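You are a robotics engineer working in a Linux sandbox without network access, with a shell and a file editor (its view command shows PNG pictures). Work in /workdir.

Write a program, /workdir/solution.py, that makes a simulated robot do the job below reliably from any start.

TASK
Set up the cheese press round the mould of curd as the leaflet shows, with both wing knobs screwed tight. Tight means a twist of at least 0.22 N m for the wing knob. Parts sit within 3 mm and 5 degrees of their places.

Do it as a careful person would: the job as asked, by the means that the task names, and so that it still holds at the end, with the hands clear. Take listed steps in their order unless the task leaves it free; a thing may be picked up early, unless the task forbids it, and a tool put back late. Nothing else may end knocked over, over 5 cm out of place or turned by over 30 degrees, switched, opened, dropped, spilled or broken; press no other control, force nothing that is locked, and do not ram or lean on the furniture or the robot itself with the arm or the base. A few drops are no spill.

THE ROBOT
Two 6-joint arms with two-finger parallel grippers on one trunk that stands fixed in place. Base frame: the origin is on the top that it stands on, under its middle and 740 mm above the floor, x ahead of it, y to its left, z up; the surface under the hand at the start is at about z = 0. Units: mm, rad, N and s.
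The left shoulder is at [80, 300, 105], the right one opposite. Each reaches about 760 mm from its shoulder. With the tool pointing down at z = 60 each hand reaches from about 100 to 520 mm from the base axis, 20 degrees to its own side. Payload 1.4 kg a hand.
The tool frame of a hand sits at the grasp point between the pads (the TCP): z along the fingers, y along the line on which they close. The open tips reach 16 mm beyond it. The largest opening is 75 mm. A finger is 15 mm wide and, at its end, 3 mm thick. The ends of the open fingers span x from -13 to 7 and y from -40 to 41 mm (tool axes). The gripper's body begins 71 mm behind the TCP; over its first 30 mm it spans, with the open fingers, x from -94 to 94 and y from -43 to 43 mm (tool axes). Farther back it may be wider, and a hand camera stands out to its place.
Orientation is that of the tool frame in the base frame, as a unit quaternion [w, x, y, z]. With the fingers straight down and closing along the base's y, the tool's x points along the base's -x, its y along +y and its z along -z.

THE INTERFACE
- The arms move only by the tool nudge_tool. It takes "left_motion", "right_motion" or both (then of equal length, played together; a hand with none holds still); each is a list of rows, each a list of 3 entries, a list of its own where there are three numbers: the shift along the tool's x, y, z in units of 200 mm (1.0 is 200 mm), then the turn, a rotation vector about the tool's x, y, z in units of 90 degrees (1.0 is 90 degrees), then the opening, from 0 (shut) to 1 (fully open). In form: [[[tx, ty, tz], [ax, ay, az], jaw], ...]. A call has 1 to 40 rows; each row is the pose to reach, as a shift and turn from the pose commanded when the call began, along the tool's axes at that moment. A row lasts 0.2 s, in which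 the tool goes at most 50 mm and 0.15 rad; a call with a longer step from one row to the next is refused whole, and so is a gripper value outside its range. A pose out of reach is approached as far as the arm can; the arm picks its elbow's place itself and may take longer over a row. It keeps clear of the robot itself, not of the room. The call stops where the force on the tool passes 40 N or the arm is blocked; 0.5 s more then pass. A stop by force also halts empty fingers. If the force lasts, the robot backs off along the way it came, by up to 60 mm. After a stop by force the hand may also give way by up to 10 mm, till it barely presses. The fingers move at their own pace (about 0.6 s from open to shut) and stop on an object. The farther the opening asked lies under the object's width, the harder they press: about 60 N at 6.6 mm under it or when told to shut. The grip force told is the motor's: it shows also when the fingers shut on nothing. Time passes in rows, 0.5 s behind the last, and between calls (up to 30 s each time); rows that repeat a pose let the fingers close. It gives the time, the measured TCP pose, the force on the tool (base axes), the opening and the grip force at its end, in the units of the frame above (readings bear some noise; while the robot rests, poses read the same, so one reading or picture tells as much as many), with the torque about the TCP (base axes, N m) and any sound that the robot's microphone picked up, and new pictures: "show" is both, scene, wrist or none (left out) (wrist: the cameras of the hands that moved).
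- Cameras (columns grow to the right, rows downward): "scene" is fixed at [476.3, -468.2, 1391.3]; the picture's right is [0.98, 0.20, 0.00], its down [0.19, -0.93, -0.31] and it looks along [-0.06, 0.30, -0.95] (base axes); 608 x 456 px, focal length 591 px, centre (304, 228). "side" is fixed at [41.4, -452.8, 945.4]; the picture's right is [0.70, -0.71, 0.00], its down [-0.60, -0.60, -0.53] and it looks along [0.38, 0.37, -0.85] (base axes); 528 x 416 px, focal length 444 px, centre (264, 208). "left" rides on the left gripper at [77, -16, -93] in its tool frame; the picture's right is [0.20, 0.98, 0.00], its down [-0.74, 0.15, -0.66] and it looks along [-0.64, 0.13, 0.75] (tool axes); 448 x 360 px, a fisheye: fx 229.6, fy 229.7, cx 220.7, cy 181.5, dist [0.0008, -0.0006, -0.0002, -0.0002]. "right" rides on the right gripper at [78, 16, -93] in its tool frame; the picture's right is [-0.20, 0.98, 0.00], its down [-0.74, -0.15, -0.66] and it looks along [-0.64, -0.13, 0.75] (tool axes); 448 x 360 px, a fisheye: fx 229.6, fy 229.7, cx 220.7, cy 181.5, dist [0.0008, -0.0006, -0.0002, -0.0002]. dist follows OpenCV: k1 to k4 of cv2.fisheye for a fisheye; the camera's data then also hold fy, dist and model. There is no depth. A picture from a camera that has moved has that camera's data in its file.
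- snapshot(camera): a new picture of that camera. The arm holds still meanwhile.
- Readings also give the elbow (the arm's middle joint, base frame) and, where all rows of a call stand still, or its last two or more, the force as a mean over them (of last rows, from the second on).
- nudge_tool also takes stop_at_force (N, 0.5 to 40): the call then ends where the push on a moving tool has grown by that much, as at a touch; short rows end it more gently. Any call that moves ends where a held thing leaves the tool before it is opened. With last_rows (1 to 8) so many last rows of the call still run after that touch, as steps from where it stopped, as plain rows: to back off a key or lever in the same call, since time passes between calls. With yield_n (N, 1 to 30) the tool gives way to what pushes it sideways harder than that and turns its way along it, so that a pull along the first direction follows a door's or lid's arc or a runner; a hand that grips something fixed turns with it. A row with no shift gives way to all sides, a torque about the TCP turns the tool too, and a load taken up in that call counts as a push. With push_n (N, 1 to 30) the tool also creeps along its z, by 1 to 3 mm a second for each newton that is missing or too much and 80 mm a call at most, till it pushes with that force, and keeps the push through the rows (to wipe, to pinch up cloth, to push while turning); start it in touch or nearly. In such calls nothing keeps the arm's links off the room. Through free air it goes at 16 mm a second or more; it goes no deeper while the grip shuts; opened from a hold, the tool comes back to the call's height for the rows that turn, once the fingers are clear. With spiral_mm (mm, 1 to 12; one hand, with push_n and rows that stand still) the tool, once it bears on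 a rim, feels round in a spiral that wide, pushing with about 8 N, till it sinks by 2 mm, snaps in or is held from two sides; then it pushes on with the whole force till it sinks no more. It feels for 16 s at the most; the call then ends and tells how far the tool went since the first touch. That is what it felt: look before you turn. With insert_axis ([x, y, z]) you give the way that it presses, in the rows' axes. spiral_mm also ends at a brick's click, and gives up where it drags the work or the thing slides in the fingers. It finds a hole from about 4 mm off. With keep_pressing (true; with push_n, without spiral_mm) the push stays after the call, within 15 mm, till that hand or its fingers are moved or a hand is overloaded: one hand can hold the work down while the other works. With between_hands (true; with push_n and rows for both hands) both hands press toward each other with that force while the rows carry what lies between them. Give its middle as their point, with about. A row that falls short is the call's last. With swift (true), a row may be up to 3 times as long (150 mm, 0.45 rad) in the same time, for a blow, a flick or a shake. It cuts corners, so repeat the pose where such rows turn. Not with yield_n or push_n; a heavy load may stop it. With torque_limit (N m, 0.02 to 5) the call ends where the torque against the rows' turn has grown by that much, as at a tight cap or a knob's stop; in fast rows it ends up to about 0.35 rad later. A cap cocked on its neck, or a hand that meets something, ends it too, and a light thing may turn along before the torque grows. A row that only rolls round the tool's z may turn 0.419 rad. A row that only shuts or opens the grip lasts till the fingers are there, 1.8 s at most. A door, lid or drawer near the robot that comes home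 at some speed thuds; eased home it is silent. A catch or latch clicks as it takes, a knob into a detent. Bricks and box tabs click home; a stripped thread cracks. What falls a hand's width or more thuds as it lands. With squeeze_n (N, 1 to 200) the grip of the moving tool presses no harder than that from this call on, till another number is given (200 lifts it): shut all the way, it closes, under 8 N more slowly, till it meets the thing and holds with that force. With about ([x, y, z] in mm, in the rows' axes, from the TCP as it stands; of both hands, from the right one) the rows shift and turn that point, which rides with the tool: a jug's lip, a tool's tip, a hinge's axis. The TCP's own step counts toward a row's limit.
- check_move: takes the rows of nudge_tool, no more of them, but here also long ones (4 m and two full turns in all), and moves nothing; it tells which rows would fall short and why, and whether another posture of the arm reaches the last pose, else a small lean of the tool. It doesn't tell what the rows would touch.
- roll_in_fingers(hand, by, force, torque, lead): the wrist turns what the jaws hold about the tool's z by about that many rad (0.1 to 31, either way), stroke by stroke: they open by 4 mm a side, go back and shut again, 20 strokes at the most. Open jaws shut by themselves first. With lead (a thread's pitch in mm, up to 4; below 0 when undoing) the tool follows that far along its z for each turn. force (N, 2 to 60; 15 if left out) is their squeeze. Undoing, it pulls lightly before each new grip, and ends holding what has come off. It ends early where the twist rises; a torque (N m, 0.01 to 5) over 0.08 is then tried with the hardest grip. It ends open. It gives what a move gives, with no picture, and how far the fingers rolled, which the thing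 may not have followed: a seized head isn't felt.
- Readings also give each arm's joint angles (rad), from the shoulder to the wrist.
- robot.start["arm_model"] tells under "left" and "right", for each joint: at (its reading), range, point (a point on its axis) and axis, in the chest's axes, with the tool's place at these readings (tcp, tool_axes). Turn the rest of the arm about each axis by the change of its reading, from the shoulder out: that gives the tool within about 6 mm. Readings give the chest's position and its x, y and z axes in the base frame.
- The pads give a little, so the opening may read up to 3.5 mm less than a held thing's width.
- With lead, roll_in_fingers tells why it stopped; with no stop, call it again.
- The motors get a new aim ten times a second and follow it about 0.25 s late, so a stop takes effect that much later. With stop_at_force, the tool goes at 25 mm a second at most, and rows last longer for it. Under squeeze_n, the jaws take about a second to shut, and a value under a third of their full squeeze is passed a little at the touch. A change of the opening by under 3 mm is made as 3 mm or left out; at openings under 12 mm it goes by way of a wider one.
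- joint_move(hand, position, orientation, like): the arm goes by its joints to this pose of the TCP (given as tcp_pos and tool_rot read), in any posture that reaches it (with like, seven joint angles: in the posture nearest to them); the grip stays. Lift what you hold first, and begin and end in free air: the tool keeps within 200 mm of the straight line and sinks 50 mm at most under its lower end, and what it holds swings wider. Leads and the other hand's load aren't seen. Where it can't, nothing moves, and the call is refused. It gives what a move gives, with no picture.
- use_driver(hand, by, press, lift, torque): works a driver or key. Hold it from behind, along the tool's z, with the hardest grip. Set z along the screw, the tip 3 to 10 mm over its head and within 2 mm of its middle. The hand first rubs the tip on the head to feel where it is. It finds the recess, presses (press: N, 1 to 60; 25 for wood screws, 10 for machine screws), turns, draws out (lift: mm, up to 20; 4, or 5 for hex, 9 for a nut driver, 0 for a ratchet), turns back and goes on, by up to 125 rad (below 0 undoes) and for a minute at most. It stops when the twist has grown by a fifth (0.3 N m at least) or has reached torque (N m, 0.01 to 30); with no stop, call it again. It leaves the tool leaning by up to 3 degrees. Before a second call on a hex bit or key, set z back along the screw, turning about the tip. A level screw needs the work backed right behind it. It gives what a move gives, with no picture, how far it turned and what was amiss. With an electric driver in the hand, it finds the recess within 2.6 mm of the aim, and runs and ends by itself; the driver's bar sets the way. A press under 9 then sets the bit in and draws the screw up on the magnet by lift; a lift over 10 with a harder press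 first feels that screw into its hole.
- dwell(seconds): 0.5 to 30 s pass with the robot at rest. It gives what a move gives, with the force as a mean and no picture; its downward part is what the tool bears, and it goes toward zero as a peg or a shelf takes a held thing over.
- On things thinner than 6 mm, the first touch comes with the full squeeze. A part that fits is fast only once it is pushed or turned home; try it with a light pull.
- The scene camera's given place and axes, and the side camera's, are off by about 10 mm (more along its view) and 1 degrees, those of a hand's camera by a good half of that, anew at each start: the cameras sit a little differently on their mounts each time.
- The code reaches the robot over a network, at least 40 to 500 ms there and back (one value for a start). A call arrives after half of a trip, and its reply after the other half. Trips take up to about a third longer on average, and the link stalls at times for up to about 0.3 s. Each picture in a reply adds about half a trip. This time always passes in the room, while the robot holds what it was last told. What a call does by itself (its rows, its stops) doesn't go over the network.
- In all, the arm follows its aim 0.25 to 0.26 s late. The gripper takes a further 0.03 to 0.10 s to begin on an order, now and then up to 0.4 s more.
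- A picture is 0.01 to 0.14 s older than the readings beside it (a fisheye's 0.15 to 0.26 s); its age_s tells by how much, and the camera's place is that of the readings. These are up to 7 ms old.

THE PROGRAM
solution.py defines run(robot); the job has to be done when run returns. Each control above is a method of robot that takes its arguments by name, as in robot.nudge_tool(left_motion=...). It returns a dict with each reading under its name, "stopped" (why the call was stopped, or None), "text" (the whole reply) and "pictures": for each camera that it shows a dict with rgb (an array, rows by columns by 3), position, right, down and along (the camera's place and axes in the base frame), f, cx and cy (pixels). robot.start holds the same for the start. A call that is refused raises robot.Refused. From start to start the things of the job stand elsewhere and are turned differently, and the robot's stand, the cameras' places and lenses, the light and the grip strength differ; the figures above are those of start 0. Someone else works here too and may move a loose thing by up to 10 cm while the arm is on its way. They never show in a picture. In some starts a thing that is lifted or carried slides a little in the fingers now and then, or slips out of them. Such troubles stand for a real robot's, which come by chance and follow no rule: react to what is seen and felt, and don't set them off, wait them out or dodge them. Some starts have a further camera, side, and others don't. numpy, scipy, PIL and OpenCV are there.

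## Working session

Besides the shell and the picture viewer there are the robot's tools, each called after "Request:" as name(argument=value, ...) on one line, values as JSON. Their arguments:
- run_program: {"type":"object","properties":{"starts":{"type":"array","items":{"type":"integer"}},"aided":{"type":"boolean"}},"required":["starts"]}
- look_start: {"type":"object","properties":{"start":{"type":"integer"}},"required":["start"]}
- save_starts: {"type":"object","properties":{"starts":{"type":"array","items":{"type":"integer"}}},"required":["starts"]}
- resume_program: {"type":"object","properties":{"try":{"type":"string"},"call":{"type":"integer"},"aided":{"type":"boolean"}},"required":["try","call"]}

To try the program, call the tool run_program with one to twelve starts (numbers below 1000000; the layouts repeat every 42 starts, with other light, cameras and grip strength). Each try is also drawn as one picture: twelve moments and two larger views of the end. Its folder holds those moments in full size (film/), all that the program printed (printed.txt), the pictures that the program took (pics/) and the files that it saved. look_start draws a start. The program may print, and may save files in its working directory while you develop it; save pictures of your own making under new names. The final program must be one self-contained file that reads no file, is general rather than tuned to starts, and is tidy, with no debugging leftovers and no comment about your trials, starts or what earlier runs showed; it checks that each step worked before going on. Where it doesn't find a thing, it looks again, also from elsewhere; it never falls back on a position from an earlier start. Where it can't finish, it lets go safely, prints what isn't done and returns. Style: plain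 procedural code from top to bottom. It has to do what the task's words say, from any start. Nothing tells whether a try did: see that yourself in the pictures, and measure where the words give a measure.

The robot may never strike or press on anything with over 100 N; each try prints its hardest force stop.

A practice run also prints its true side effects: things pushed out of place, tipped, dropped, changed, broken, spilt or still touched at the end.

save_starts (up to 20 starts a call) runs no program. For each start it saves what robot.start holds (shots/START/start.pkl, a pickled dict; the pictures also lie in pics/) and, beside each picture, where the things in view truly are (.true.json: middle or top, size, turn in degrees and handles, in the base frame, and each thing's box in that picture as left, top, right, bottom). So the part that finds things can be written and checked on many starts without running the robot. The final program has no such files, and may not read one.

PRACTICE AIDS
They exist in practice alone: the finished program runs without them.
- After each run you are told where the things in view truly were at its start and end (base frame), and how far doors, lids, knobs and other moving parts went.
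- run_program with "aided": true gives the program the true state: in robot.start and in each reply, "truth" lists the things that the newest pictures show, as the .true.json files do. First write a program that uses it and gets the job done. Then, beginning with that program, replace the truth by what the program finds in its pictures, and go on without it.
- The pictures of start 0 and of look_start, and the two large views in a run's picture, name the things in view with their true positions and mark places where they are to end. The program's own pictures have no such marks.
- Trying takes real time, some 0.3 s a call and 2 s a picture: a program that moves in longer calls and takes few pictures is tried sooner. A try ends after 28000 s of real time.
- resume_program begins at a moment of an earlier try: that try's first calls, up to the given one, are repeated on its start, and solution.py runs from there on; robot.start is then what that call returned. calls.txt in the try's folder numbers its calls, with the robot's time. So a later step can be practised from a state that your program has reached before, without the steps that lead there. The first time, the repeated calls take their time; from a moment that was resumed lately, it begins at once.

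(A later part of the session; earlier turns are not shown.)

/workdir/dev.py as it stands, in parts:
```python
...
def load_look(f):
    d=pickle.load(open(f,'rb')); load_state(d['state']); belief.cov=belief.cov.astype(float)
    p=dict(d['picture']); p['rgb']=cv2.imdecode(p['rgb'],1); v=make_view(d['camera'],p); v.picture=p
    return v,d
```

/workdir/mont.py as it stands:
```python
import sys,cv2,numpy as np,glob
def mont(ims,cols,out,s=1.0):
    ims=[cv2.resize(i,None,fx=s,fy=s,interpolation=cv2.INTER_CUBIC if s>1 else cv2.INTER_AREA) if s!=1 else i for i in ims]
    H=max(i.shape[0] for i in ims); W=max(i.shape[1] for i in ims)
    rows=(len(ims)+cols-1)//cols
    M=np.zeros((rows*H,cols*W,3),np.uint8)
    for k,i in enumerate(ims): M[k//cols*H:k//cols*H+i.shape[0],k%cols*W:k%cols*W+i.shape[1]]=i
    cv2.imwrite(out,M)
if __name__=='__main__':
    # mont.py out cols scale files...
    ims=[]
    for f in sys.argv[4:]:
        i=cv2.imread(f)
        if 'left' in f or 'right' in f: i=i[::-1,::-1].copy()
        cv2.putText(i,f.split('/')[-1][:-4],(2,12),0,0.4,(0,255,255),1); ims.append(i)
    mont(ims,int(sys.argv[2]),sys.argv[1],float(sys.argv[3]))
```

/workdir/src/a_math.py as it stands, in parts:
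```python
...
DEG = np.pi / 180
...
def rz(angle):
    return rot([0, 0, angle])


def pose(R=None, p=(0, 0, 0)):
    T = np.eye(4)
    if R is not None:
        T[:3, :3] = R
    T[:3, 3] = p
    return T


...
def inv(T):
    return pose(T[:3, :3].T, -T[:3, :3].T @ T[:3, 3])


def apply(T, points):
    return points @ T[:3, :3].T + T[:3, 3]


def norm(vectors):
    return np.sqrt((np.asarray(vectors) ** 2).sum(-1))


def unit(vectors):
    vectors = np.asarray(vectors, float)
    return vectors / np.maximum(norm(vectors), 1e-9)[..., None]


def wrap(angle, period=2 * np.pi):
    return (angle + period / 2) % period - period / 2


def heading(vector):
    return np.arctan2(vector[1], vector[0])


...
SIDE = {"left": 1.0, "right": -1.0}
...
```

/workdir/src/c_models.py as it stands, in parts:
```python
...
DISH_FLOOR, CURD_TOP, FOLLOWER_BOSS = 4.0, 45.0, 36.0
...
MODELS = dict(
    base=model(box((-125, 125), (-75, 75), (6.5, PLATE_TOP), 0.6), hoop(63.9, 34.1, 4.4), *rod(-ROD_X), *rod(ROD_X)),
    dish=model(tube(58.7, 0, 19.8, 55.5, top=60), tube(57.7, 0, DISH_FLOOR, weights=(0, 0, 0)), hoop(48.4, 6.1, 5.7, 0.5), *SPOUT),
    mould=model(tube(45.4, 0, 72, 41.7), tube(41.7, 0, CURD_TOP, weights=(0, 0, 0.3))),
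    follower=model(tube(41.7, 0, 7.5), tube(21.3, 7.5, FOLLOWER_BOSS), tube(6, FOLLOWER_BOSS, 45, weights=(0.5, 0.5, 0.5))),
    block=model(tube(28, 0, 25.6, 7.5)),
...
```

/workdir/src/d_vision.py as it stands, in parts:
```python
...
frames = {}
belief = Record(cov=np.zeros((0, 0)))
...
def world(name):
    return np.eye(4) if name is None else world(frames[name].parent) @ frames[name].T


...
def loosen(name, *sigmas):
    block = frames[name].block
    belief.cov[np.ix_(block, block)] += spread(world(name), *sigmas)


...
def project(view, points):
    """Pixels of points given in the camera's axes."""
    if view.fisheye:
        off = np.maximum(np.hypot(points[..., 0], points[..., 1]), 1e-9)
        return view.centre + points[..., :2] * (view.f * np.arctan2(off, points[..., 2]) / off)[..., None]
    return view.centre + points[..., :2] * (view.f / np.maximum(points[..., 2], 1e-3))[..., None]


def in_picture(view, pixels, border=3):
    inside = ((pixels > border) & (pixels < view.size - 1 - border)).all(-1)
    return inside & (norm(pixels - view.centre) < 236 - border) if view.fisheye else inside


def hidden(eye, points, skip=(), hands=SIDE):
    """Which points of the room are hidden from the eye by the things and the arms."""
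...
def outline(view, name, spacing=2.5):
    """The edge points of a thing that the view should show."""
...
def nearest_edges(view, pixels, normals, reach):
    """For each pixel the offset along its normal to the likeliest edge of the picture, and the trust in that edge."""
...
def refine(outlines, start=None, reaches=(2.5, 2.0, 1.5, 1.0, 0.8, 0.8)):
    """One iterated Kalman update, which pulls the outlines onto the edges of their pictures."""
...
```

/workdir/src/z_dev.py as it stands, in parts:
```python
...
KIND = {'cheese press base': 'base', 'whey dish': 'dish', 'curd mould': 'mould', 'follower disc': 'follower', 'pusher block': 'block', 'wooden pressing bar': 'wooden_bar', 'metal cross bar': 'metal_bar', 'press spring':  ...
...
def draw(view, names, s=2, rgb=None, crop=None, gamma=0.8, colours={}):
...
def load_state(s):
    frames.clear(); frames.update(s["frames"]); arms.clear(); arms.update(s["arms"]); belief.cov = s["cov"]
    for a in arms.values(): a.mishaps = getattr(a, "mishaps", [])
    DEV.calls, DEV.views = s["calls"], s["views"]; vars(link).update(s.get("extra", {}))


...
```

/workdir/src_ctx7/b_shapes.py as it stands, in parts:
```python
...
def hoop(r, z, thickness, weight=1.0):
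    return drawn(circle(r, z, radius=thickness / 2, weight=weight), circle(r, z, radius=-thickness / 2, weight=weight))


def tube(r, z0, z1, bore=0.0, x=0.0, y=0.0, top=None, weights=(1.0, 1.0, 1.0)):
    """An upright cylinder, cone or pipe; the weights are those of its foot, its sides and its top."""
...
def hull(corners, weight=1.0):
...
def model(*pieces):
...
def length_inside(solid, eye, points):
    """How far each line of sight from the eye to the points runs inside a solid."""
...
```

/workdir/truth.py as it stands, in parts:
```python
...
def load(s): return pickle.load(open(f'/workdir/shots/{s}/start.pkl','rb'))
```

Request:
run_program(starts=[3,5,12,16], aided=true)

```text
start 3: the program ran to its end; ended at 1205 s after 823 calls; force stops 0; side effects: none; picture: runs/043_start3/film.png
truly, at the start (base frame, mm): cheese press base middle [517.0, -42.0, 112.0], turned 7.0 degrees; whey dish middle [167.0, 131.0, 11.0], turned -93.0 degrees; curd mould middle [352.0, -280.0, 36.0], turned -84.0 degrees; follower disc middle [469.0, -282.0, 23.0], turned -174.0 degrees; pusher block middle [429.0, -467.0, 13.0], turned 146.0 degrees; wooden pressing bar middle [227.0, -108.0, 24.0], turned -83.0 degrees; gauge pin middle [532.0, 113.0, 53.0], turned -83.0 degrees; press spring middle [473.0, 408.0, 19.0], turned -85.0 degrees; press spring middle [556.0, 338.0, 19.0], turned -11.0 degrees; metal cross bar middle [293.0, -100.0, 19.0], turned -83.0 degrees; nylon washer middle [459.0, 256.0, 23.0], turned -83.0 degrees; nylon washer middle [465.0, 206.0, 23.0], turned -83.0 degrees; wing knob middle [131.0, -180.0, 10.0], turned 9.0 degrees; wing knob middle [273.0, -409.0, 10.0], turned -22.0 degrees; peg board middle [496.0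, 185.0, 18.0], turned -83.0 degrees; bar rest middle [260.0, -104.0, 7.0], turned -83.0 degrees
truly, at the end (base frame, mm): cheese press base middle [493.0, -63.0, 112.0], turned 26.0 degrees; whey dish middle [490.0, -54.0, 41.0], turned -154.0 degrees; curd mould middle [352.0, -280.0, 36.0], turned -84.0 degrees; follower disc middle [469.0, -282.0, 23.0], turned -174.0 degrees; pusher block middle [429.0, -467.0, 13.0], turned 146.0 degrees; wooden pressing bar middle [227.0, -108.0, 24.0], turned -83.0 degrees; gauge pin middle [532.0, 113.0, 53.0], turned -83.0 degrees; press spring middle [473.0, 408.0, 19.0], turned -85.0 degrees; press spring middle [556.0, 338.0, 19.0], turned -11.0 degrees; metal cross bar middle [293.0, -100.0, 19.0], turned -83.0 degrees; nylon washer middle [459.0, 256.0, 23.0], turned -83.0 degrees; nylon washer middle [465.0, 206.0, 23.0], turned -83.0 degrees; wing knob middle [131.0, -180.0, 10.0], turned 9.0 degrees; wing knob middle [273.0, -409.0, 10.0], turned -22.0 degrees
fit dish: the dish doesn't sit well
fit dish: the dish doesn't sit well
fit dish: the dish doesn't sit well
fit dish: the dish doesn't sit well
fit dish: the dish doesn't sit well
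fit dish: the dish doesn't sit well
fit dish: the dish doesn't sit well
fit dish: the dish doesn't sit well
Not done: fit dish, fit mould, fit follower, fit block, fit wooden_bar, fit spring 1, fit spring 2, fit metal_bar, fit washer 1, fit washer 2, fit knob 1, fit knob 2, tighten knob 2, tighten knob 1, tighten knob 2, fit pin

start 5: the program ran to its end; ended at 1130 s after 862 calls; force stops 0; side effects: none; picture: runs/043_start5/film.png
truly, at the start (base frame, mm): cheese press base middle [394.0, 92.0, 112.0], turned -87.0 degrees; whey dish middle [225.0, 300.0, 11.0], turned -94.0 degrees; curd mould middle [291.0, -304.0, 36.0], turned -18.0 degrees; follower disc middle [306.0, -148.0, 23.0], turned -172.0 degrees; pusher block middle [426.0, -206.0, 13.0], turned -47.0 degrees; wooden pressing bar middle [139.0, 2.0, 16.0], turned 90.0 degrees; gauge pin middle [486.0, 291.0, 53.0], turned -87.0 degrees; press spring middle [326.0, 485.0, 19.0], turned 36.0 degrees; press spring middle [200.0, 437.0, 19.0], turned -175.0 degrees; metal cross bar middle [245.0, 69.0, 19.0], turned -92.0 degrees; nylon washer middle [424.0, 438.0, 23.0], turned -87.0 degrees; nylon washer middle [426.0, 388.0, 23.0], turned -87.0 degrees; wing knob middle [133.0, -150.0, 10.0], turned 17.0 degrees; wing knob middle [40.0, -149.0, 10.0], turned 95.0 degrees; peg board middle [455.0, 364.0, 18.0], turned -87.0 degrees; leaflet middle [606.0, -221.0, 133.0], turned -90.0 degrees
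truly, at the end (base frame, mm): cheese press base middle [395.0, 91.0, 112.0], turned -87.0 degrees; whey dish middle [388.0, 92.0, 41.0], turned -91.0 degrees; curd mould middle [291.0, -304.0, 36.0], turned -18.0 degrees; follower disc middle [306.0, -148.0, 23.0], turned -172.0 degrees; pusher block middle [426.0, -206.0, 13.0], turned -47.0 degrees; wooden pressing bar middle [139.0, 2.0, 16.0], turned 90.0 degrees; gauge pin middle [486.0, 291.0, 53.0], turned -87.0 degrees; press spring middle [326.0, 485.0, 19.0], turned 36.0 degrees; press spring middle [200.0, 437.0, 19.0], turned -175.0 degrees; metal cross bar middle [245.0, 69.0, 19.0], turned -92.0 degrees; nylon washer middle [424.0, 438.0, 23.0], turned -87.0 degrees; nylon washer middle [426.0, 388.0, 23.0], turned -87.0 degrees; wing knob middle [133.0, -150.0, 10.0], turned 17.0 degrees; wing knob middle [40.0, -149.0, 10.0], turned 95.0 degrees; peg board middle [455.0, 364.0, 18.0], turned -87.0 degrees
fit dish: the dish doesn't sit well
fit dish: the dish doesn't sit well
fit dish: the dish doesn't sit well
fit dish: the dish doesn't sit well
fit dish: the dish doesn't sit well
fit dish: the dish doesn't sit well
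fit dish: the dish doesn't sit well
fit dish: the dish doesn't sit well
Not done: fit dish, fit mould, fit follower, fit block, fit wooden_bar, fit spring 1, fit spring 2, fit metal_bar, fit washer 1, fit washer 2, fit knob 1, fit knob 2, tighten knob 2, tighten knob 1, tighten knob 2, fit pin

start 12: the program ran to its end; ended at 1296 s after 843 calls; force stops 0; side effects: none; picture: runs/043_start12/film.png
truly, at the start (base frame, mm): cheese press base middle [486.0, 205.0, 112.0], turned -2.0 degrees; whey dish middle [220.0, 426.0, 11.0], turned 129.0 degrees; curd mould middle [230.0, -63.0, 36.0], turned 139.0 degrees; follower disc middle [427.0, -197.0, 23.0], turned -91.0 degrees; pusher block middle [318.0, -194.0, 13.0], turned -5.0 degrees; wooden pressing bar middle [204.0, 165.0, 24.0], turned -69.0 degrees; gauge pin middle [504.0, 356.0, 53.0], turned -86.0 degrees; press spring middle [289.0, 576.0, 19.0], turned -178.0 degrees; press spring middle [341.0, 405.0, 19.0], turned 13.0 degrees; metal cross bar middle [296.0, 150.0, 19.0], turned -77.0 degrees; nylon washer middle [439.0, 502.0, 23.0], turned -86.0 degrees; nylon washer middle [442.0, 453.0, 23.0], turned -86.0 degrees; wing knob middle [240.0, -226.0, 10.0], turned -21.0 degrees; wing knob middle [498.0, 54.0, 10.0], turned -100.0 degrees; peg board middle [471.0, 429.0, 18.0], turned -86.0 degrees; bar rest middle [264.0, 142.0, 7.0], turned -77.0 degrees
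truly, at the end (base frame, mm): cheese press base middle [464.0, 193.0, 112.0], turned -23.0 degrees; whey dish middle [466.0, 200.0, 41.0], turned 157.0 degrees; curd mould middle [230.0, -63.0, 36.0], turned 139.0 degrees; follower disc middle [427.0, -197.0, 23.0], turned -91.0 degrees; pusher block middle [318.0, -194.0, 13.0], turned -5.0 degrees; wooden pressing bar middle [204.0, 165.0, 24.0], turned -69.0 degrees; gauge pin middle [504.0, 356.0, 53.0], turned -86.0 degrees; press spring middle [289.0, 576.0, 19.0], turned -178.0 degrees; press spring middle [341.0, 405.0, 19.0], turned 13.0 degrees; metal cross bar middle [296.0, 150.0, 19.0], turned -77.0 degrees; nylon washer middle [439.0, 502.0, 23.0], turned -86.0 degrees; nylon washer middle [442.0, 453.0, 23.0], turned -86.0 degrees; wing knob middle [240.0, -226.0, 10.0], turned -21.0 degrees; wing knob middle [498.0, 54.0, 10.0], turned -100.0 degrees; peg board middle [471.0, 429.0, 18.0], turned -86.0 degrees; bar rest middle [264.0, 142.0, 7.0], turned -77.0 degrees
fit dish: the dish doesn't sit well
fit dish: the dish doesn't sit well
fit dish: the dish doesn't sit well
fit dish: the dish doesn't sit well
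fit dish: the dish doesn't sit well
fit dish: the dish doesn't sit well
fit dish: the dish doesn't sit well
fit dish: the dish doesn't sit well
Not done: fit dish, fit mould, fit follower, fit block, fit wooden_bar, fit spring 1, fit spring 2, fit metal_bar, fit washer 1, fit washer 2, fit knob 1, fit knob 2, tighten knob 2, tighten knob 1, tighten knob 2, fit pin

start 16: the program ran to its end; ended at 1423 s after 809 calls; force stops 0; side effects: none; picture: runs/043_start16/film.png
truly, at the start (base frame, mm): cheese press base middle [542.0, 155.0, 112.0], turned 7.0 degrees; whey dish middle [305.0, 508.0, 11.0], turned 178.0 degrees; curd mould middle [267.0, -76.0, 36.0], turned 150.0 degrees; follower disc middle [194.0, -231.0, 23.0], turned 79.0 degrees; pusher block middle [436.0, -253.0, 13.0], turned -8.0 degrees; wooden pressing bar middle [150.0, 148.0, 10.0], turned 83.0 degrees; gauge pin middle [499.0, 353.0, 53.0], turned -100.0 degrees; press spring middle [505.0, 281.0, 19.0], turned -19.0 degrees; press spring middle [561.0, 385.0, 10.0], turned -103.0 degrees; metal cross bar middle [309.0, 179.0, 19.0], turned -103.0 degrees; nylon washer middle [470.0, 510.0, 23.0], turned -100.0 degrees; nylon washer middle [461.0, 461.0, 23.0], turned -100.0 degrees; wing knob middle [154.0, -41.0, 10.0], turned 98.0 degrees; wing knob middle [473.0, -169.0, 10.0], turned -3.0 degrees; leaflet middle [643.0, -181.0, 133.0], turned -85.0 degrees; peg board middle [484.0, 431.0, 18.0], turned -100.0 degrees
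truly, at the end (base frame, mm): cheese press base middle [505.0, 154.0, 112.0], turned 30.0 degrees; whey dish middle [510.0, 147.0, 41.0], turned 31.0 degrees; curd mould middle [267.0, -76.0, 36.0], turned 150.0 degrees; follower disc middle [194.0, -231.0, 23.0], turned 79.0 degrees; pusher block middle [436.0, -253.0, 13.0], turned -8.0 degrees; wooden pressing bar middle [150.0, 148.0, 10.0], turned 83.0 degrees; gauge pin middle [499.0, 353.0, 53.0], turned -100.0 degrees; press spring middle [505.0, 281.0, 19.0], turned -19.0 degrees; press spring middle [561.0, 385.0, 10.0], turned -103.0 degrees; metal cross bar middle [309.0, 179.0, 19.0], turned -103.0 degrees; nylon washer middle [470.0, 510.0, 23.0], turned -100.0 degrees; nylon washer middle [461.0, 461.0, 23.0], turned -100.0 degrees; wing knob middle [154.0, -41.0, 10.0], turned 98.0 degrees; wing knob middle [473.0, -169.0, 10.0], turned -3.0 degrees; bar rest middle [277.0, 186.0, 7.0], turned -103.0 degrees; peg board middle [484.0, 431.0, 18.0], turned -100.0 degrees
set_base base: the base isn't where it was
fit dish: the dish doesn't sit well
fit dish: the dish doesn't sit well
fit dish: the dish doesn't sit well
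fit dish: the dish doesn't sit well
fit dish: the dish doesn't sit well
fit dish: the dish doesn't sit well
fit dish: the dish doesn't sit well
fit dish: the dish doesn't sit well
Not done: fit dish, fit mould, fit follower, fit block, fit wooden_bar, fit spring 1, fit spring 2, fit metal_bar, fit washer 1, fit washer 2, fit knob 1, fit knob 2, tighten knob 2, tighten knob 1, tighten knob 2, fit pin
```

```bash
cd /workdir; head -75 runs/043_start5/log.txt | cut -c1-190; grep -h -m12 misfit runs/043_start3/log.txt runs/043_start12/log.txt | cut -d' ' -f4- | tr '\n' '|'
```

```text
[1 0s] search scene unsure ['base', 'leaflet', 'rest', 'dish', 'mould', 'follower', 'block', 'spring 1', 'spring 2', 'metal_bar', 'washer 1', 'knob 1', 'knob 2'] missing ['board', 'wooden_ba
[2 0s] search side unsure ['base', 'board', 'washer 1', 'washer 2', 'knob 1', 'pin'] missing ['wooden_bar']
[3 0s] look 5 left 8 {'base': 0.6, 'leaflet': 0.45, 'dish': 0.0}
[3 0s] search left unsure ['knob 1'] missing ['wooden_bar']
[4 0s] look 7 right 5 {'leaflet': 0.83, 'base': 0.37}
[4 0s] search right unsure ['knob 1'] missing ['wooden_bar']
[7 23s] search scene unsure ['knob 1'] missing ['wooden_bar']
[8 23s] search side unsure ['knob 1'] missing ['wooden_bar']
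[11 38s] search right unsure [] missing ['wooden_bar']
[16 63s] search left unsure [] missing ['wooden_bar']
[19 75s] search left unsure [] missing ['wooden_bar']
[23 91s] search right unsure [] missing ['wooden_bar']
[27 110s] search left unsure [] missing ['wooden_bar']
[30 122s] search right unsure [] missing ['wooden_bar']
[34 139s] search left unsure [] missing ['wooden_bar']
[38 161s] search right unsure [] missing ['wooden_bar']
[40 167s] search right unsure [] missing ['wooden_bar']
[43 178s] search left unsure [] missing ['wooden_bar']
[46 190s] search right unsure [] missing ['wooden_bar']
[50 205s] search left unsure [] missing ['wooden_bar']
[52 213s] search left unsure [] missing ['wooden_bar']
[55 226s] search right unsure [] missing ['wooden_bar']
[58 240s] search left unsure [] missing ['wooden_bar']
[61 256s] search right unsure [] missing ['wooden_bar']
[61 256s] survey {'base': 11, 'leaflet': 8, 'rest': 9, 'board': 12, 'dish': 12, 'mould': 6, 'follower': 8, 'block': 7, 'spring 1': 14, 'spring 2': 13, 'metal_bar': 9, 'washer 1': 13, 'washer
[61 256s] ===== set_base base checkpoint 61 cpu 53
[61 256s]   truth base [394.0, 92.0, 112.0] [0.0, 224.0] -87.0 0
[61 256s]   mine [402.91  85.25  -4.48] 92.2 base [402.91  85.25  -4.48] 92.2
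[61 256s] ===== fit dish checkpoint 61 cpu 53
[65 272s] look 45 left 5 {'dish': 0.7}
[65 272s] spout 17 0.93 0.32
[65 272s] plan dish left cost 1.52 tilt 10 [-52.53  25.02  27.96] None
[67 276s] look 46 left 9 {'dish': 0.62}
[69 279s] look 47 left 9 {'dish': 0.54}
[74 285s] closed dish 1.0 [-0.37 -0.29 -0.01]
[76 287s] look 48 left 10 {'dish': 0.51}
[76 287s] place dish cost 0.71 drop 0.0
[78 294s] look 49 left 5 {'dish': 0.51}
[80 296s] look 50 left 5 {'base': 0.6, 'dish': 0.5}
[83 299s] lined up 1.8 [[0.2, -1.0, 6.6]]
[83 299s]    belief - truth [-1.  1. -1.]
[85 302s] sunk [[0.3, -1.2, -4.5]] [0.9, 0.3, 4.4]
[86 302s] look 51 left 5 {'base': 0.6, 'dish': 0.52}
[86 302s] true up [[1.1, -1.0, 0.4], [0.8, -1.0, 1.5]]
[90 305s] look 52 left 5 {'base': 0.6, 'dish': 0.52}
[90 305s] true up [[-0.3, 0.0, 0.3], [0.2, 0.0, 0.5]]
[91 307s] seated [-0.22  0.14  1.89] [2.1, -1.4, 3.6]
[95 310s] look 53 left 6 {'dish': 0.61}
[95 310s] placed dish seen [0.61] [-0.96 -0.24 31.52] high 1.5 lean 0.8
[97 315s] look 54 left 7 {'dish': 0.6}
[97 315s] spout 2 0.87 0.27
[97 315s] misfit 8.2 1.4 1.1 2.7
[99 318s] look 55 left 7 {'dish': 0.65}
[101 320s] look 56 left 6 {'dish': 0.57}
[108 328s] closed dish 2.4 [-1.9   0.44 -0.84]
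[110 329s] look 57 left 6 {'base': 0.45, 'mould': 0.24, 'dish': 0.57}
[110 329s] true up [[-1.8, -0.9, -1.1], [3.7, -0.5, -1.3]]
[114 332s] look 58 left 6 {'base': 0.5, 'mould': 0.22, 'dish': 0.52}
[114 332s] true up [[0.5, -0.8, 1.8], [-0.1, -0.8, 2.1]]
[116 334s] look 59 left 6 {'base': 0.48, 'mould': 0.22, 'dish': 0.55}
[116 334s] true up [[0.3, -0.8, 1.1], [-0.2, -0.8, 1.2]]
[120 337s] look 60 left 6 {'base': 0.46, 'mould': 0.21, 'dish': 0.52}
[120 337s] true up [[0.7, -0.8, 0.3], [-0.1, -0.8, 0.4]]
[124 342s] seated [ 0.17 -1.15  0.13] [-2.0, 1.5, 4.9]
[128 345s] look 61 left 6 {'dish': 0.61}
[128 345s] placed dish seen [0.61] [-0.91 -1.9  29.34] high -0.7 lean 0.6
[130 348s] look 62 left 8 {'dish': 0.6}
[130 348s] spout 1 0.78 0.28
[130 348s] misfit 6.9 0.1 0.8 3.2
[132 351s] look 63 left 6 {'dish': 0.68}
[134 353s] look 64 left 6 {'dish': 0.59}
[139 360s] closed dish 2.4 [-1.72 -1.28 -3.19]
[141 360s] look 65 left 6 {'base': 0.48, 'mould': 0.26, 'dish': 0.54}
[141 360s] true up [[6.4, -0.5, 1.5], [-4.8, -0.4, -1.7]]
[144 363s] look 66 left 6 {'base': 0.47, 'mould': 0.24, 'dish': 0.56}
9.6 0.5 0.5 0.2|9.8 0.1 0.6 0.2|9.2 0.9 0.4 2.3|8.2 -0.1 1.0 1.5|8.2 0.6 0.5 0.2|7.8 1.4 0.5 0.9|9.0 1.5 0.4 3.0|9.2 0.3 0.4 1.5|9.3 0.9 0.5 1.2|9.5 1.6 0.3 0.8|9.3 1.4 0.5 3.2|9.6 0.4 1.1 0.4|7.1 0.5 0.3 2.4|7.9 -0.6 0.6 1.5|8.0 -0.8 0.3 1.1|7.9 -0.1 0.3 0.8|8.3 1.0 0.2 1.1|6.9 0.4 0.4 1.2|7.9 0.4 0.3 3.7|7.2 -0.1 0.3 1.3|7.6 0.5 0.1 1.0|8.2 0.8 0.6 5.0|8.0 0.5 0.5 0.0|8.7 0.1 0.5 1.7|
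```

```bash
cd /workdir && cat > t33.py <<'E'
from dev import *
for run in sys.argv[1:]:
    out=[]
    for f in sorted(glob.glob(f'runs/{run}/dbg/*.pkl'))[:150]:
        d=pickle.load(open(f,'rb')); load_state(d['state'])
        if 'dish' not in d['found'] or world('dish')[2,3]<20 or norm(world('dish')-world('base'))[:2].max()>40: continue
        t={KIND[t['name']]:t for t in d['truth']}
        if 'dish' in t and 'base' in t:
            m=wrap(heading(world('dish')[:3,0])-heading(world('base')[:3,0]),np.pi)/DEG
            out.append(f"{'H' if frames['dish'].parent in SIDE else ''}{m:.1f}/{wrap(t['dish']['yaw']-t['base']['yaw'],180):.0f}")
    print(run,' '.join(out[:80]))
E
python3 t33.py 043_start5 043_start3 043_start12 043_start16
```

```text
043_start5 H1.1/2 H0.5/1 H-0.1/0 H0.2/0 0.9/1 1.5/1 2.5/1 2.6/1 H2.7/-2 H-0.3/-5 H-0.2/-5 H-0.3/-5 -2.7/-5 -3.3/-5 -4.4/-5 -4.3/-5 H-5.3/-7 H-0.4/-2 -1.7/-2 -1.6/-2 -0.4/-2 -1.1/-2 H-0.5/-7 H-0.2/-6 H0.0/-6 -0.1/-6 -1.4/-6 -5.3/-6 -5.3/-6 -5.7/-6 -5.8/-6 -5.1/-6 -5.2/-6 H-5.9/-6 H0.4/0 H0.1/0 H0.0/0 -0.5/0 0.0/0 0.3/0 0.3/0 H0.0/-2 H-0.4/-2 H-0.3/-2 H-0.3/-2 -1.5/-2 -1.4/-2 -1.3/-2 -1.3/-2 H-0.3/-5 H-0.0/-4 H0.1/-4 H0.0/-4 -0.7/-4 -1.1/-4 -3.3/-4 -3.3/-4 -4.0/-4 -4.0/-4 -4.5/-4 -4.4/-4 H-4.1/-5 H0.4/-1 H0.0/-1 H0.1/-1 -1.0/-1 -0.6/-1 -0.7/-1 -0.6/-1 H0.2/-4 H0.0/-4 H0.0/-4 H-0.0/-4 -2.1/-4 -3.0/-4 -4.1/-4 -4.0/-4 H-5.0/-5 H-0.1/0 H0.1/0
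043_start3 H0.6/0 H-0.1/-1 H-0.1/-1 H-0.2/-1 -0.4/-1 -0.3/-1 -2.2/-1 -1.3/-1 H0.1/1 H0.5/1 H0.4/1 H0.1/1 0.3/0 0.5/0 -2.0/0 -2.1/0 H-1.7/-2 H0.2/0 H0.3/0 H0.1/0 -0.1/0 0.2/0 -0.2/0 -0.3/0 H0.8/1 H0.6/1 H0.1/0 H0.1/0 0.1/0 -0.1/0 -1.1/0 -1.1/0 -0.7/0 -0.1/0 -2.6/0 -3.7/0 H-2.7/0 H1.1/3 H0.7/2 H0.3/1 0.4/1 0.9/1 0.1/1 0.3/1 H-0.2/-1 -0.9/-1 -0.5/-1 -3.1/-1 -3.2/-1 H-1.6/0 H0.9/2 H0.3/1 1.2/1 1.6/1 1.5/1 1.4/1 1.0/1 1.3/1 -0.4/1 0.2/1 H-0.4/0 H0.0/0 -0.0/0 0.2/0 -0.2/0 -0.1/0 H0.1/-3 H-0.1/-3 0.1/-3 -0.5/-3 -3.3/-3 -3.2/-3 H-1.6/-1 H0.5/1 H0.2/1 0.6/1 0.4/1 -0.0/1 -0.1/1 0.2/1
043_start12 H-0.1/3 H-0.5/2 H0.1/3 H-0.1/3 H0.2/3 H-0.2/3 0.2/3 0.9/3 1.6/3 1.5/3 H1.2/4 H0.3/2 H0.2/2 0.9/2 0.6/2 0.4/2 1.0/2 0.9/2 H0.5/0 H-0.2/-1 H-0.3/-1 H-0.2/0 -0.8/0 -1.6/0 -2.6/0 -1.9/0 H-2.0/-1 H-0.1/1 H0.1/1 0.4/1 0.2/1 0.7/1 0.7/1 0.7/1 0.8/1 0.7/1 0.9/1 H0.5/0 H-0.3/0 H-0.3/0 -0.4/0 -0.9/0 -3.2/0 -3.3/0 H-3.5/0 H0.2/3 H-0.1/3 -0.6/3 0.6/3 0.8/3 1.0/3 2.1/3 2.2/3 H1.7/2 H-0.2/0 H-0.2/0 H-0.2/0 -0.4/0 -0.8/0 -1.2/0 -1.2/0 -1.2/0 -1.1/0 -3.3/0 -3.2/0 H-2.8/3 H0.1/5 H0.2/5 H0.1/5 1.2/5 3.0/5 3.8/5 4.6/5 4.6/5 H4.2/4 H-0.1/0 -0.4/0 -0.8/0 -0.9/0 -0.6/0
043_start16 H-0.3/3 H-0.1/4 H0.3/4 H0.0/3 0.8/3 2.4/3 3.4/3 3.5/3 H4.9/4 H0.0/-1 H0.3/-1 H0.0/-1 -0.7/-1 -0.5/-1 -1.2/-1 -1.1/-1 H-0.5/1 H0.7/1 H0.3/1 H0.4/1 0.5/1 1.2/1 0.5/1 0.5/1 H1.2/4 H0.1/3 H0.2/3 H0.1/3 -0.0/3 1.2/3 4.3/3 4.4/3 4.0/3 4.3/3 3.1/3 3.3/3 H3.3/5 H-0.0/2 H0.1/2 1.6/2 1.4/2 1.9/2 2.0/2 H2.3/3 H-0.0/1 H0.3/1 0.9/1 1.4/1 1.2/1 1.3/1 H2.1/3 H0.2/0 H0.2/0 H0.4/0 0.5/0 1.0/0 1.3/0 1.4/0 1.1/0 1.2/0 0.3/0 0.4/0 H1.0/2 H0.4/2 H0.2/1 H0.3/1 0.7/1 1.0/1 0.5/1 0.6/1 H1.1/2 H0.2/1 H0.1/1 H0.0/1 1.1/1 1.6/1 1.0/1 1.2/1 H1.6/3 H-0.1/2
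```

```bash
cd /workdir && cat > t34.py <<'E'
from dev import *
import re
ims=[]
for run in ('043_start5','043_start3','043_start12'):
    rows=[]
    for f in sorted(glob.glob(f'runs/{run}/dbg/*.pkl'))[:150]:
        d=pickle.load(open(f,'rb')); load_state(d['state'])
        if 'dish' not in d['found'] or world('dish')[2,3]<20 or norm(world('dish')-world('base'))[:2].max()>40: continue
        t={KIND[t['name']]:t for t in d['truth']}
        if 'dish' in t and 'base' in t:
            m=wrap(heading(world('dish')[:3,0])-heading(world('base')[:3,0]),np.pi)/DEG; e=m-wrap(t['dish']['yaw']-t['base']['yaw'],180)
            rows.append((f,frames['dish'].parent in SIDE,e))
    pick=[r for r in rows if r[1] and abs(r[2])>2.8][::4][:2]+[r for r in rows if not r[1] and abs(r[2])>2.8][::3][-2:]
    for f,h,e in pick:
        v,d=load_look(f); c=project(v,apply(inv(world(v.camera))@world('dish'),np.array([0,-64,18.])))
        im=cv2.resize(draw(v,['dish'],6,v.picture['rgb'],(c,32)),(380,380)); cv2.putText(im,f"{run[9:]} {f[-12:-4]} {'H' if h else ''} {e:.1f}",(5,20),0,0.6,(0,255,255),2); ims.append(im)
mont(ims,4,'v/a.png')
E
python3 t34.py
```

```text
(no output)
```

View /workdir/v/a.png

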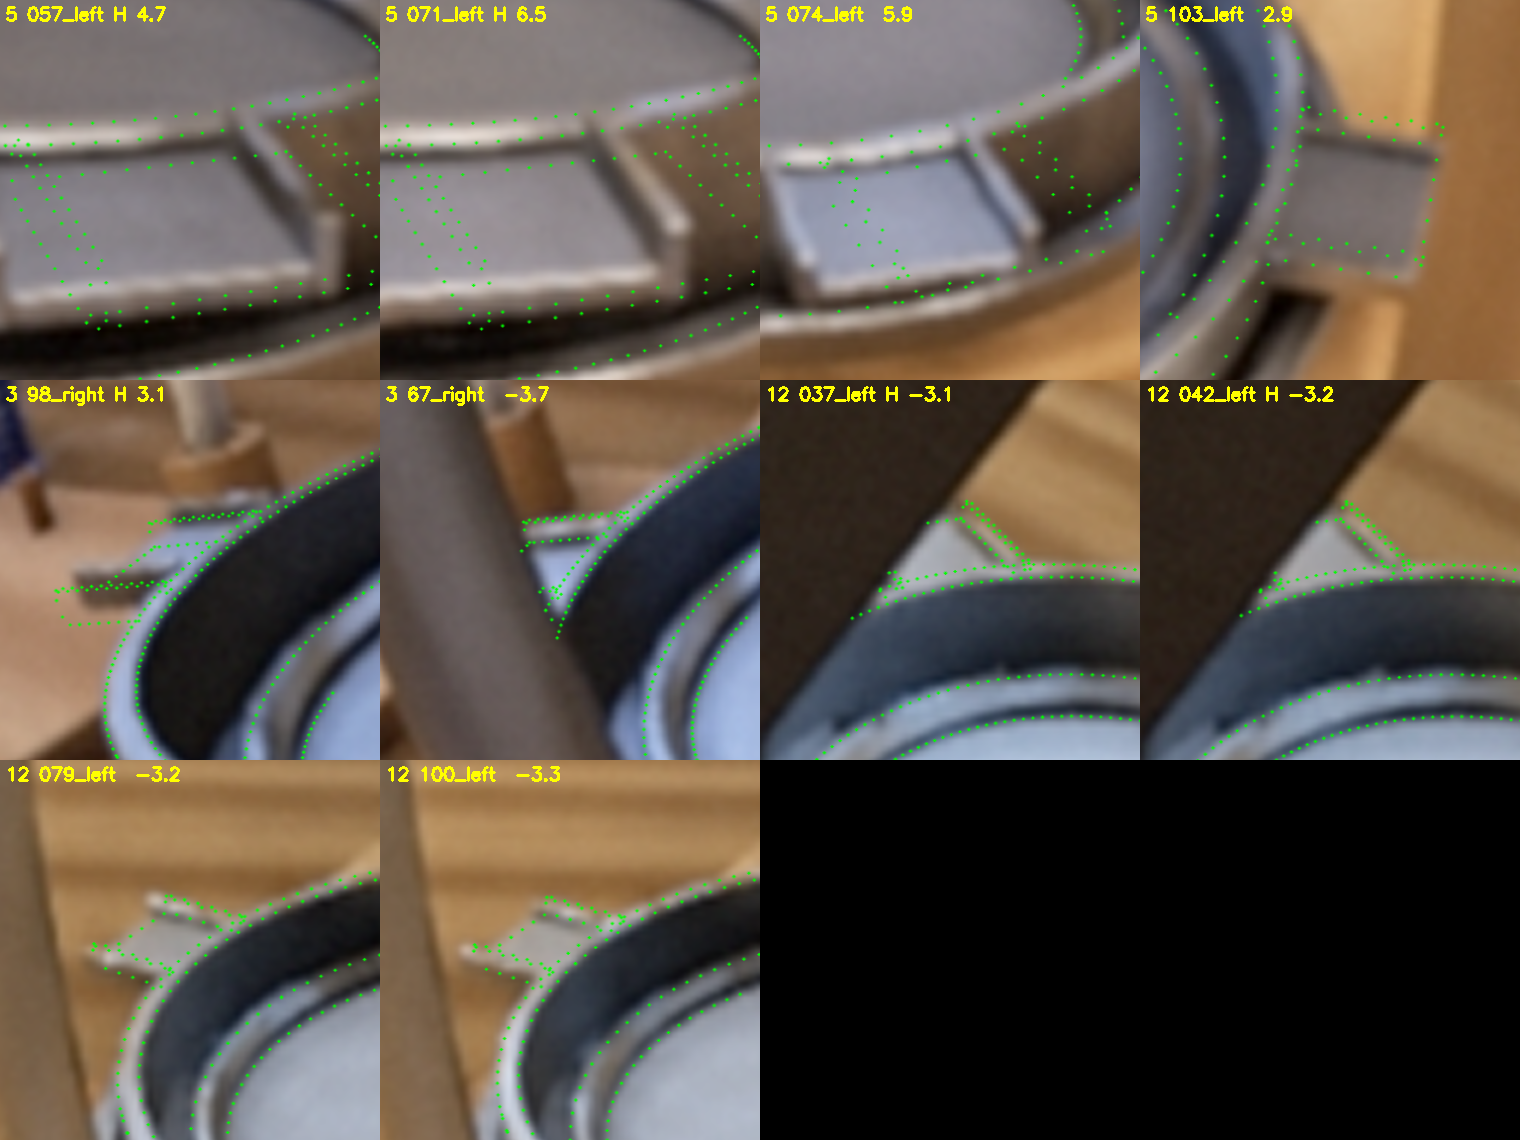

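```bash
cd /workdir && cat > t35.py <<'E'
from dev import *
body=[tube(58.7, 0, 19.8, 55.5, top=60), tube(57.7, 0, DISH_FLOOR, weights=(0, 0, 0)), hoop(48.4, 6.1, 5.7, 0.5)]
MODELS['dish']=model(*body)
data=[]
for k,run in enumerate(('043_start5','043_start3','043_start12','043_start16')):
    for f in sorted(glob.glob(f'runs/{run}/dbg/*.pkl'))[40:300:5]:
        v,d=load_look(f)
        t={KIND[t['name']]:t for t in d['truth']}
        if 'dish' not in d['found'] or world('dish')[2,3]<20 or 'dish' not in t or 'base' not in t or not v.fisheye: continue
        belief.cov*=0; loosen('dish',1,1,0.7*DEG,0); refine([outline(v,'dish')])
        m=wrap(heading(world('dish')[:3,0])-heading(world('base')[:3,0])-(t['dish']['yaw']-t['base']['yaw'])*DEG,np.pi)
        T=world('dish')@pose(rz(-m)); C=inv(world(v.camera))@T
        P=np.array([(x,y,z) for x in(-11,11) for y in (-62,-76) for z in (17,21.)])
        if in_picture(v,project(v,apply(C,P))).all() and not hidden(world(v.camera)[:3,3],apply(T,P),['dish']).any(): v.maps=None; v.rgb=None; data.append((k,v,C))
print(len(data))
def spout(p):
    wi,wo,z0,z1,z2,L,sl=p[:7]
    def b(xs,zs): return hull([(x,y,z+sl*(y<-60)) for x in xs for y in (-L,-59) for z in zs])
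    return [b((-wi,wi),(z0,z1)),b((wi,wo),(z0,z2)),b((-wi,-wo),(z0,z2))]
def score(p):
    M=model(*spout(p)); e=M.edges[M.edges[:,1]<-60.5]; tot=0
    for k,v,C in data:
        C=C@pose(rz(p[7+k]*DEG)); eye=inv(C)[:3,3]
        keep=~np.any([length_inside(s,eye,e[:,:3])>0.4 for s in M.solids+body[0][0]],0)
        if keep.sum()<10: continue
        px=project(v,apply(C,e[keep,:3])); n=unit(project(v,apply(C,e[keep,:3]+0.1*e[keep,3:6]))-px)[:,::-1]*[1,-1]
        o,fd=nearest_edges(v,px,n,1.2); tot+=(fd*np.exp(-0.5*(o/0.8)**2)).mean()
    return tot/len(data)
for p in ([9.5,10.4,16.3,17.2,20.1,76.5,0,0,0,0,0],[9,11,16,17.5,21,76,0,0,0,0,0],[9,10.5,16,17.5,20,76,1.5,0,0,0,0]):
    p=np.array(p,float); best=score(p); print('from',round(best,3))
    for st in (1,0.5,0.5,0.25):
        for d in list(np.eye(11))+[np.r_[0,0,1,1,1,0,0,0,0,0,0],np.r_[1,1,np.zeros(9)]]:
            for sg in (1,-1):
                q=p+sg*st*d
                if q[1]-q[0]<0.4 or q[3]-q[2]<0.4 or np.abs(q[7:]).max()>1: continue
                s=score(q)
                if s>best: p,best=q,s; break
    print(p,round(best,3))
E
OMP_NUM_THREADS=1 timeout 550 python3 t35.py
```

```text
139
from 0.444
[ 9.75 10.4  16.55 17.7  20.1  76.25  0.    0.    0.25 -0.5   0.25] 0.489
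from 0.416
[ 9.75 10.5  16.5  17.75 20.25 76.    0.    0.    0.25 -0.5   0.25] 0.489
from 0.415
[ 9.75 10.5  15.25 16.5  19.5  76.25  1.5   0.    0.25 -0.75  0.25] 0.475
```

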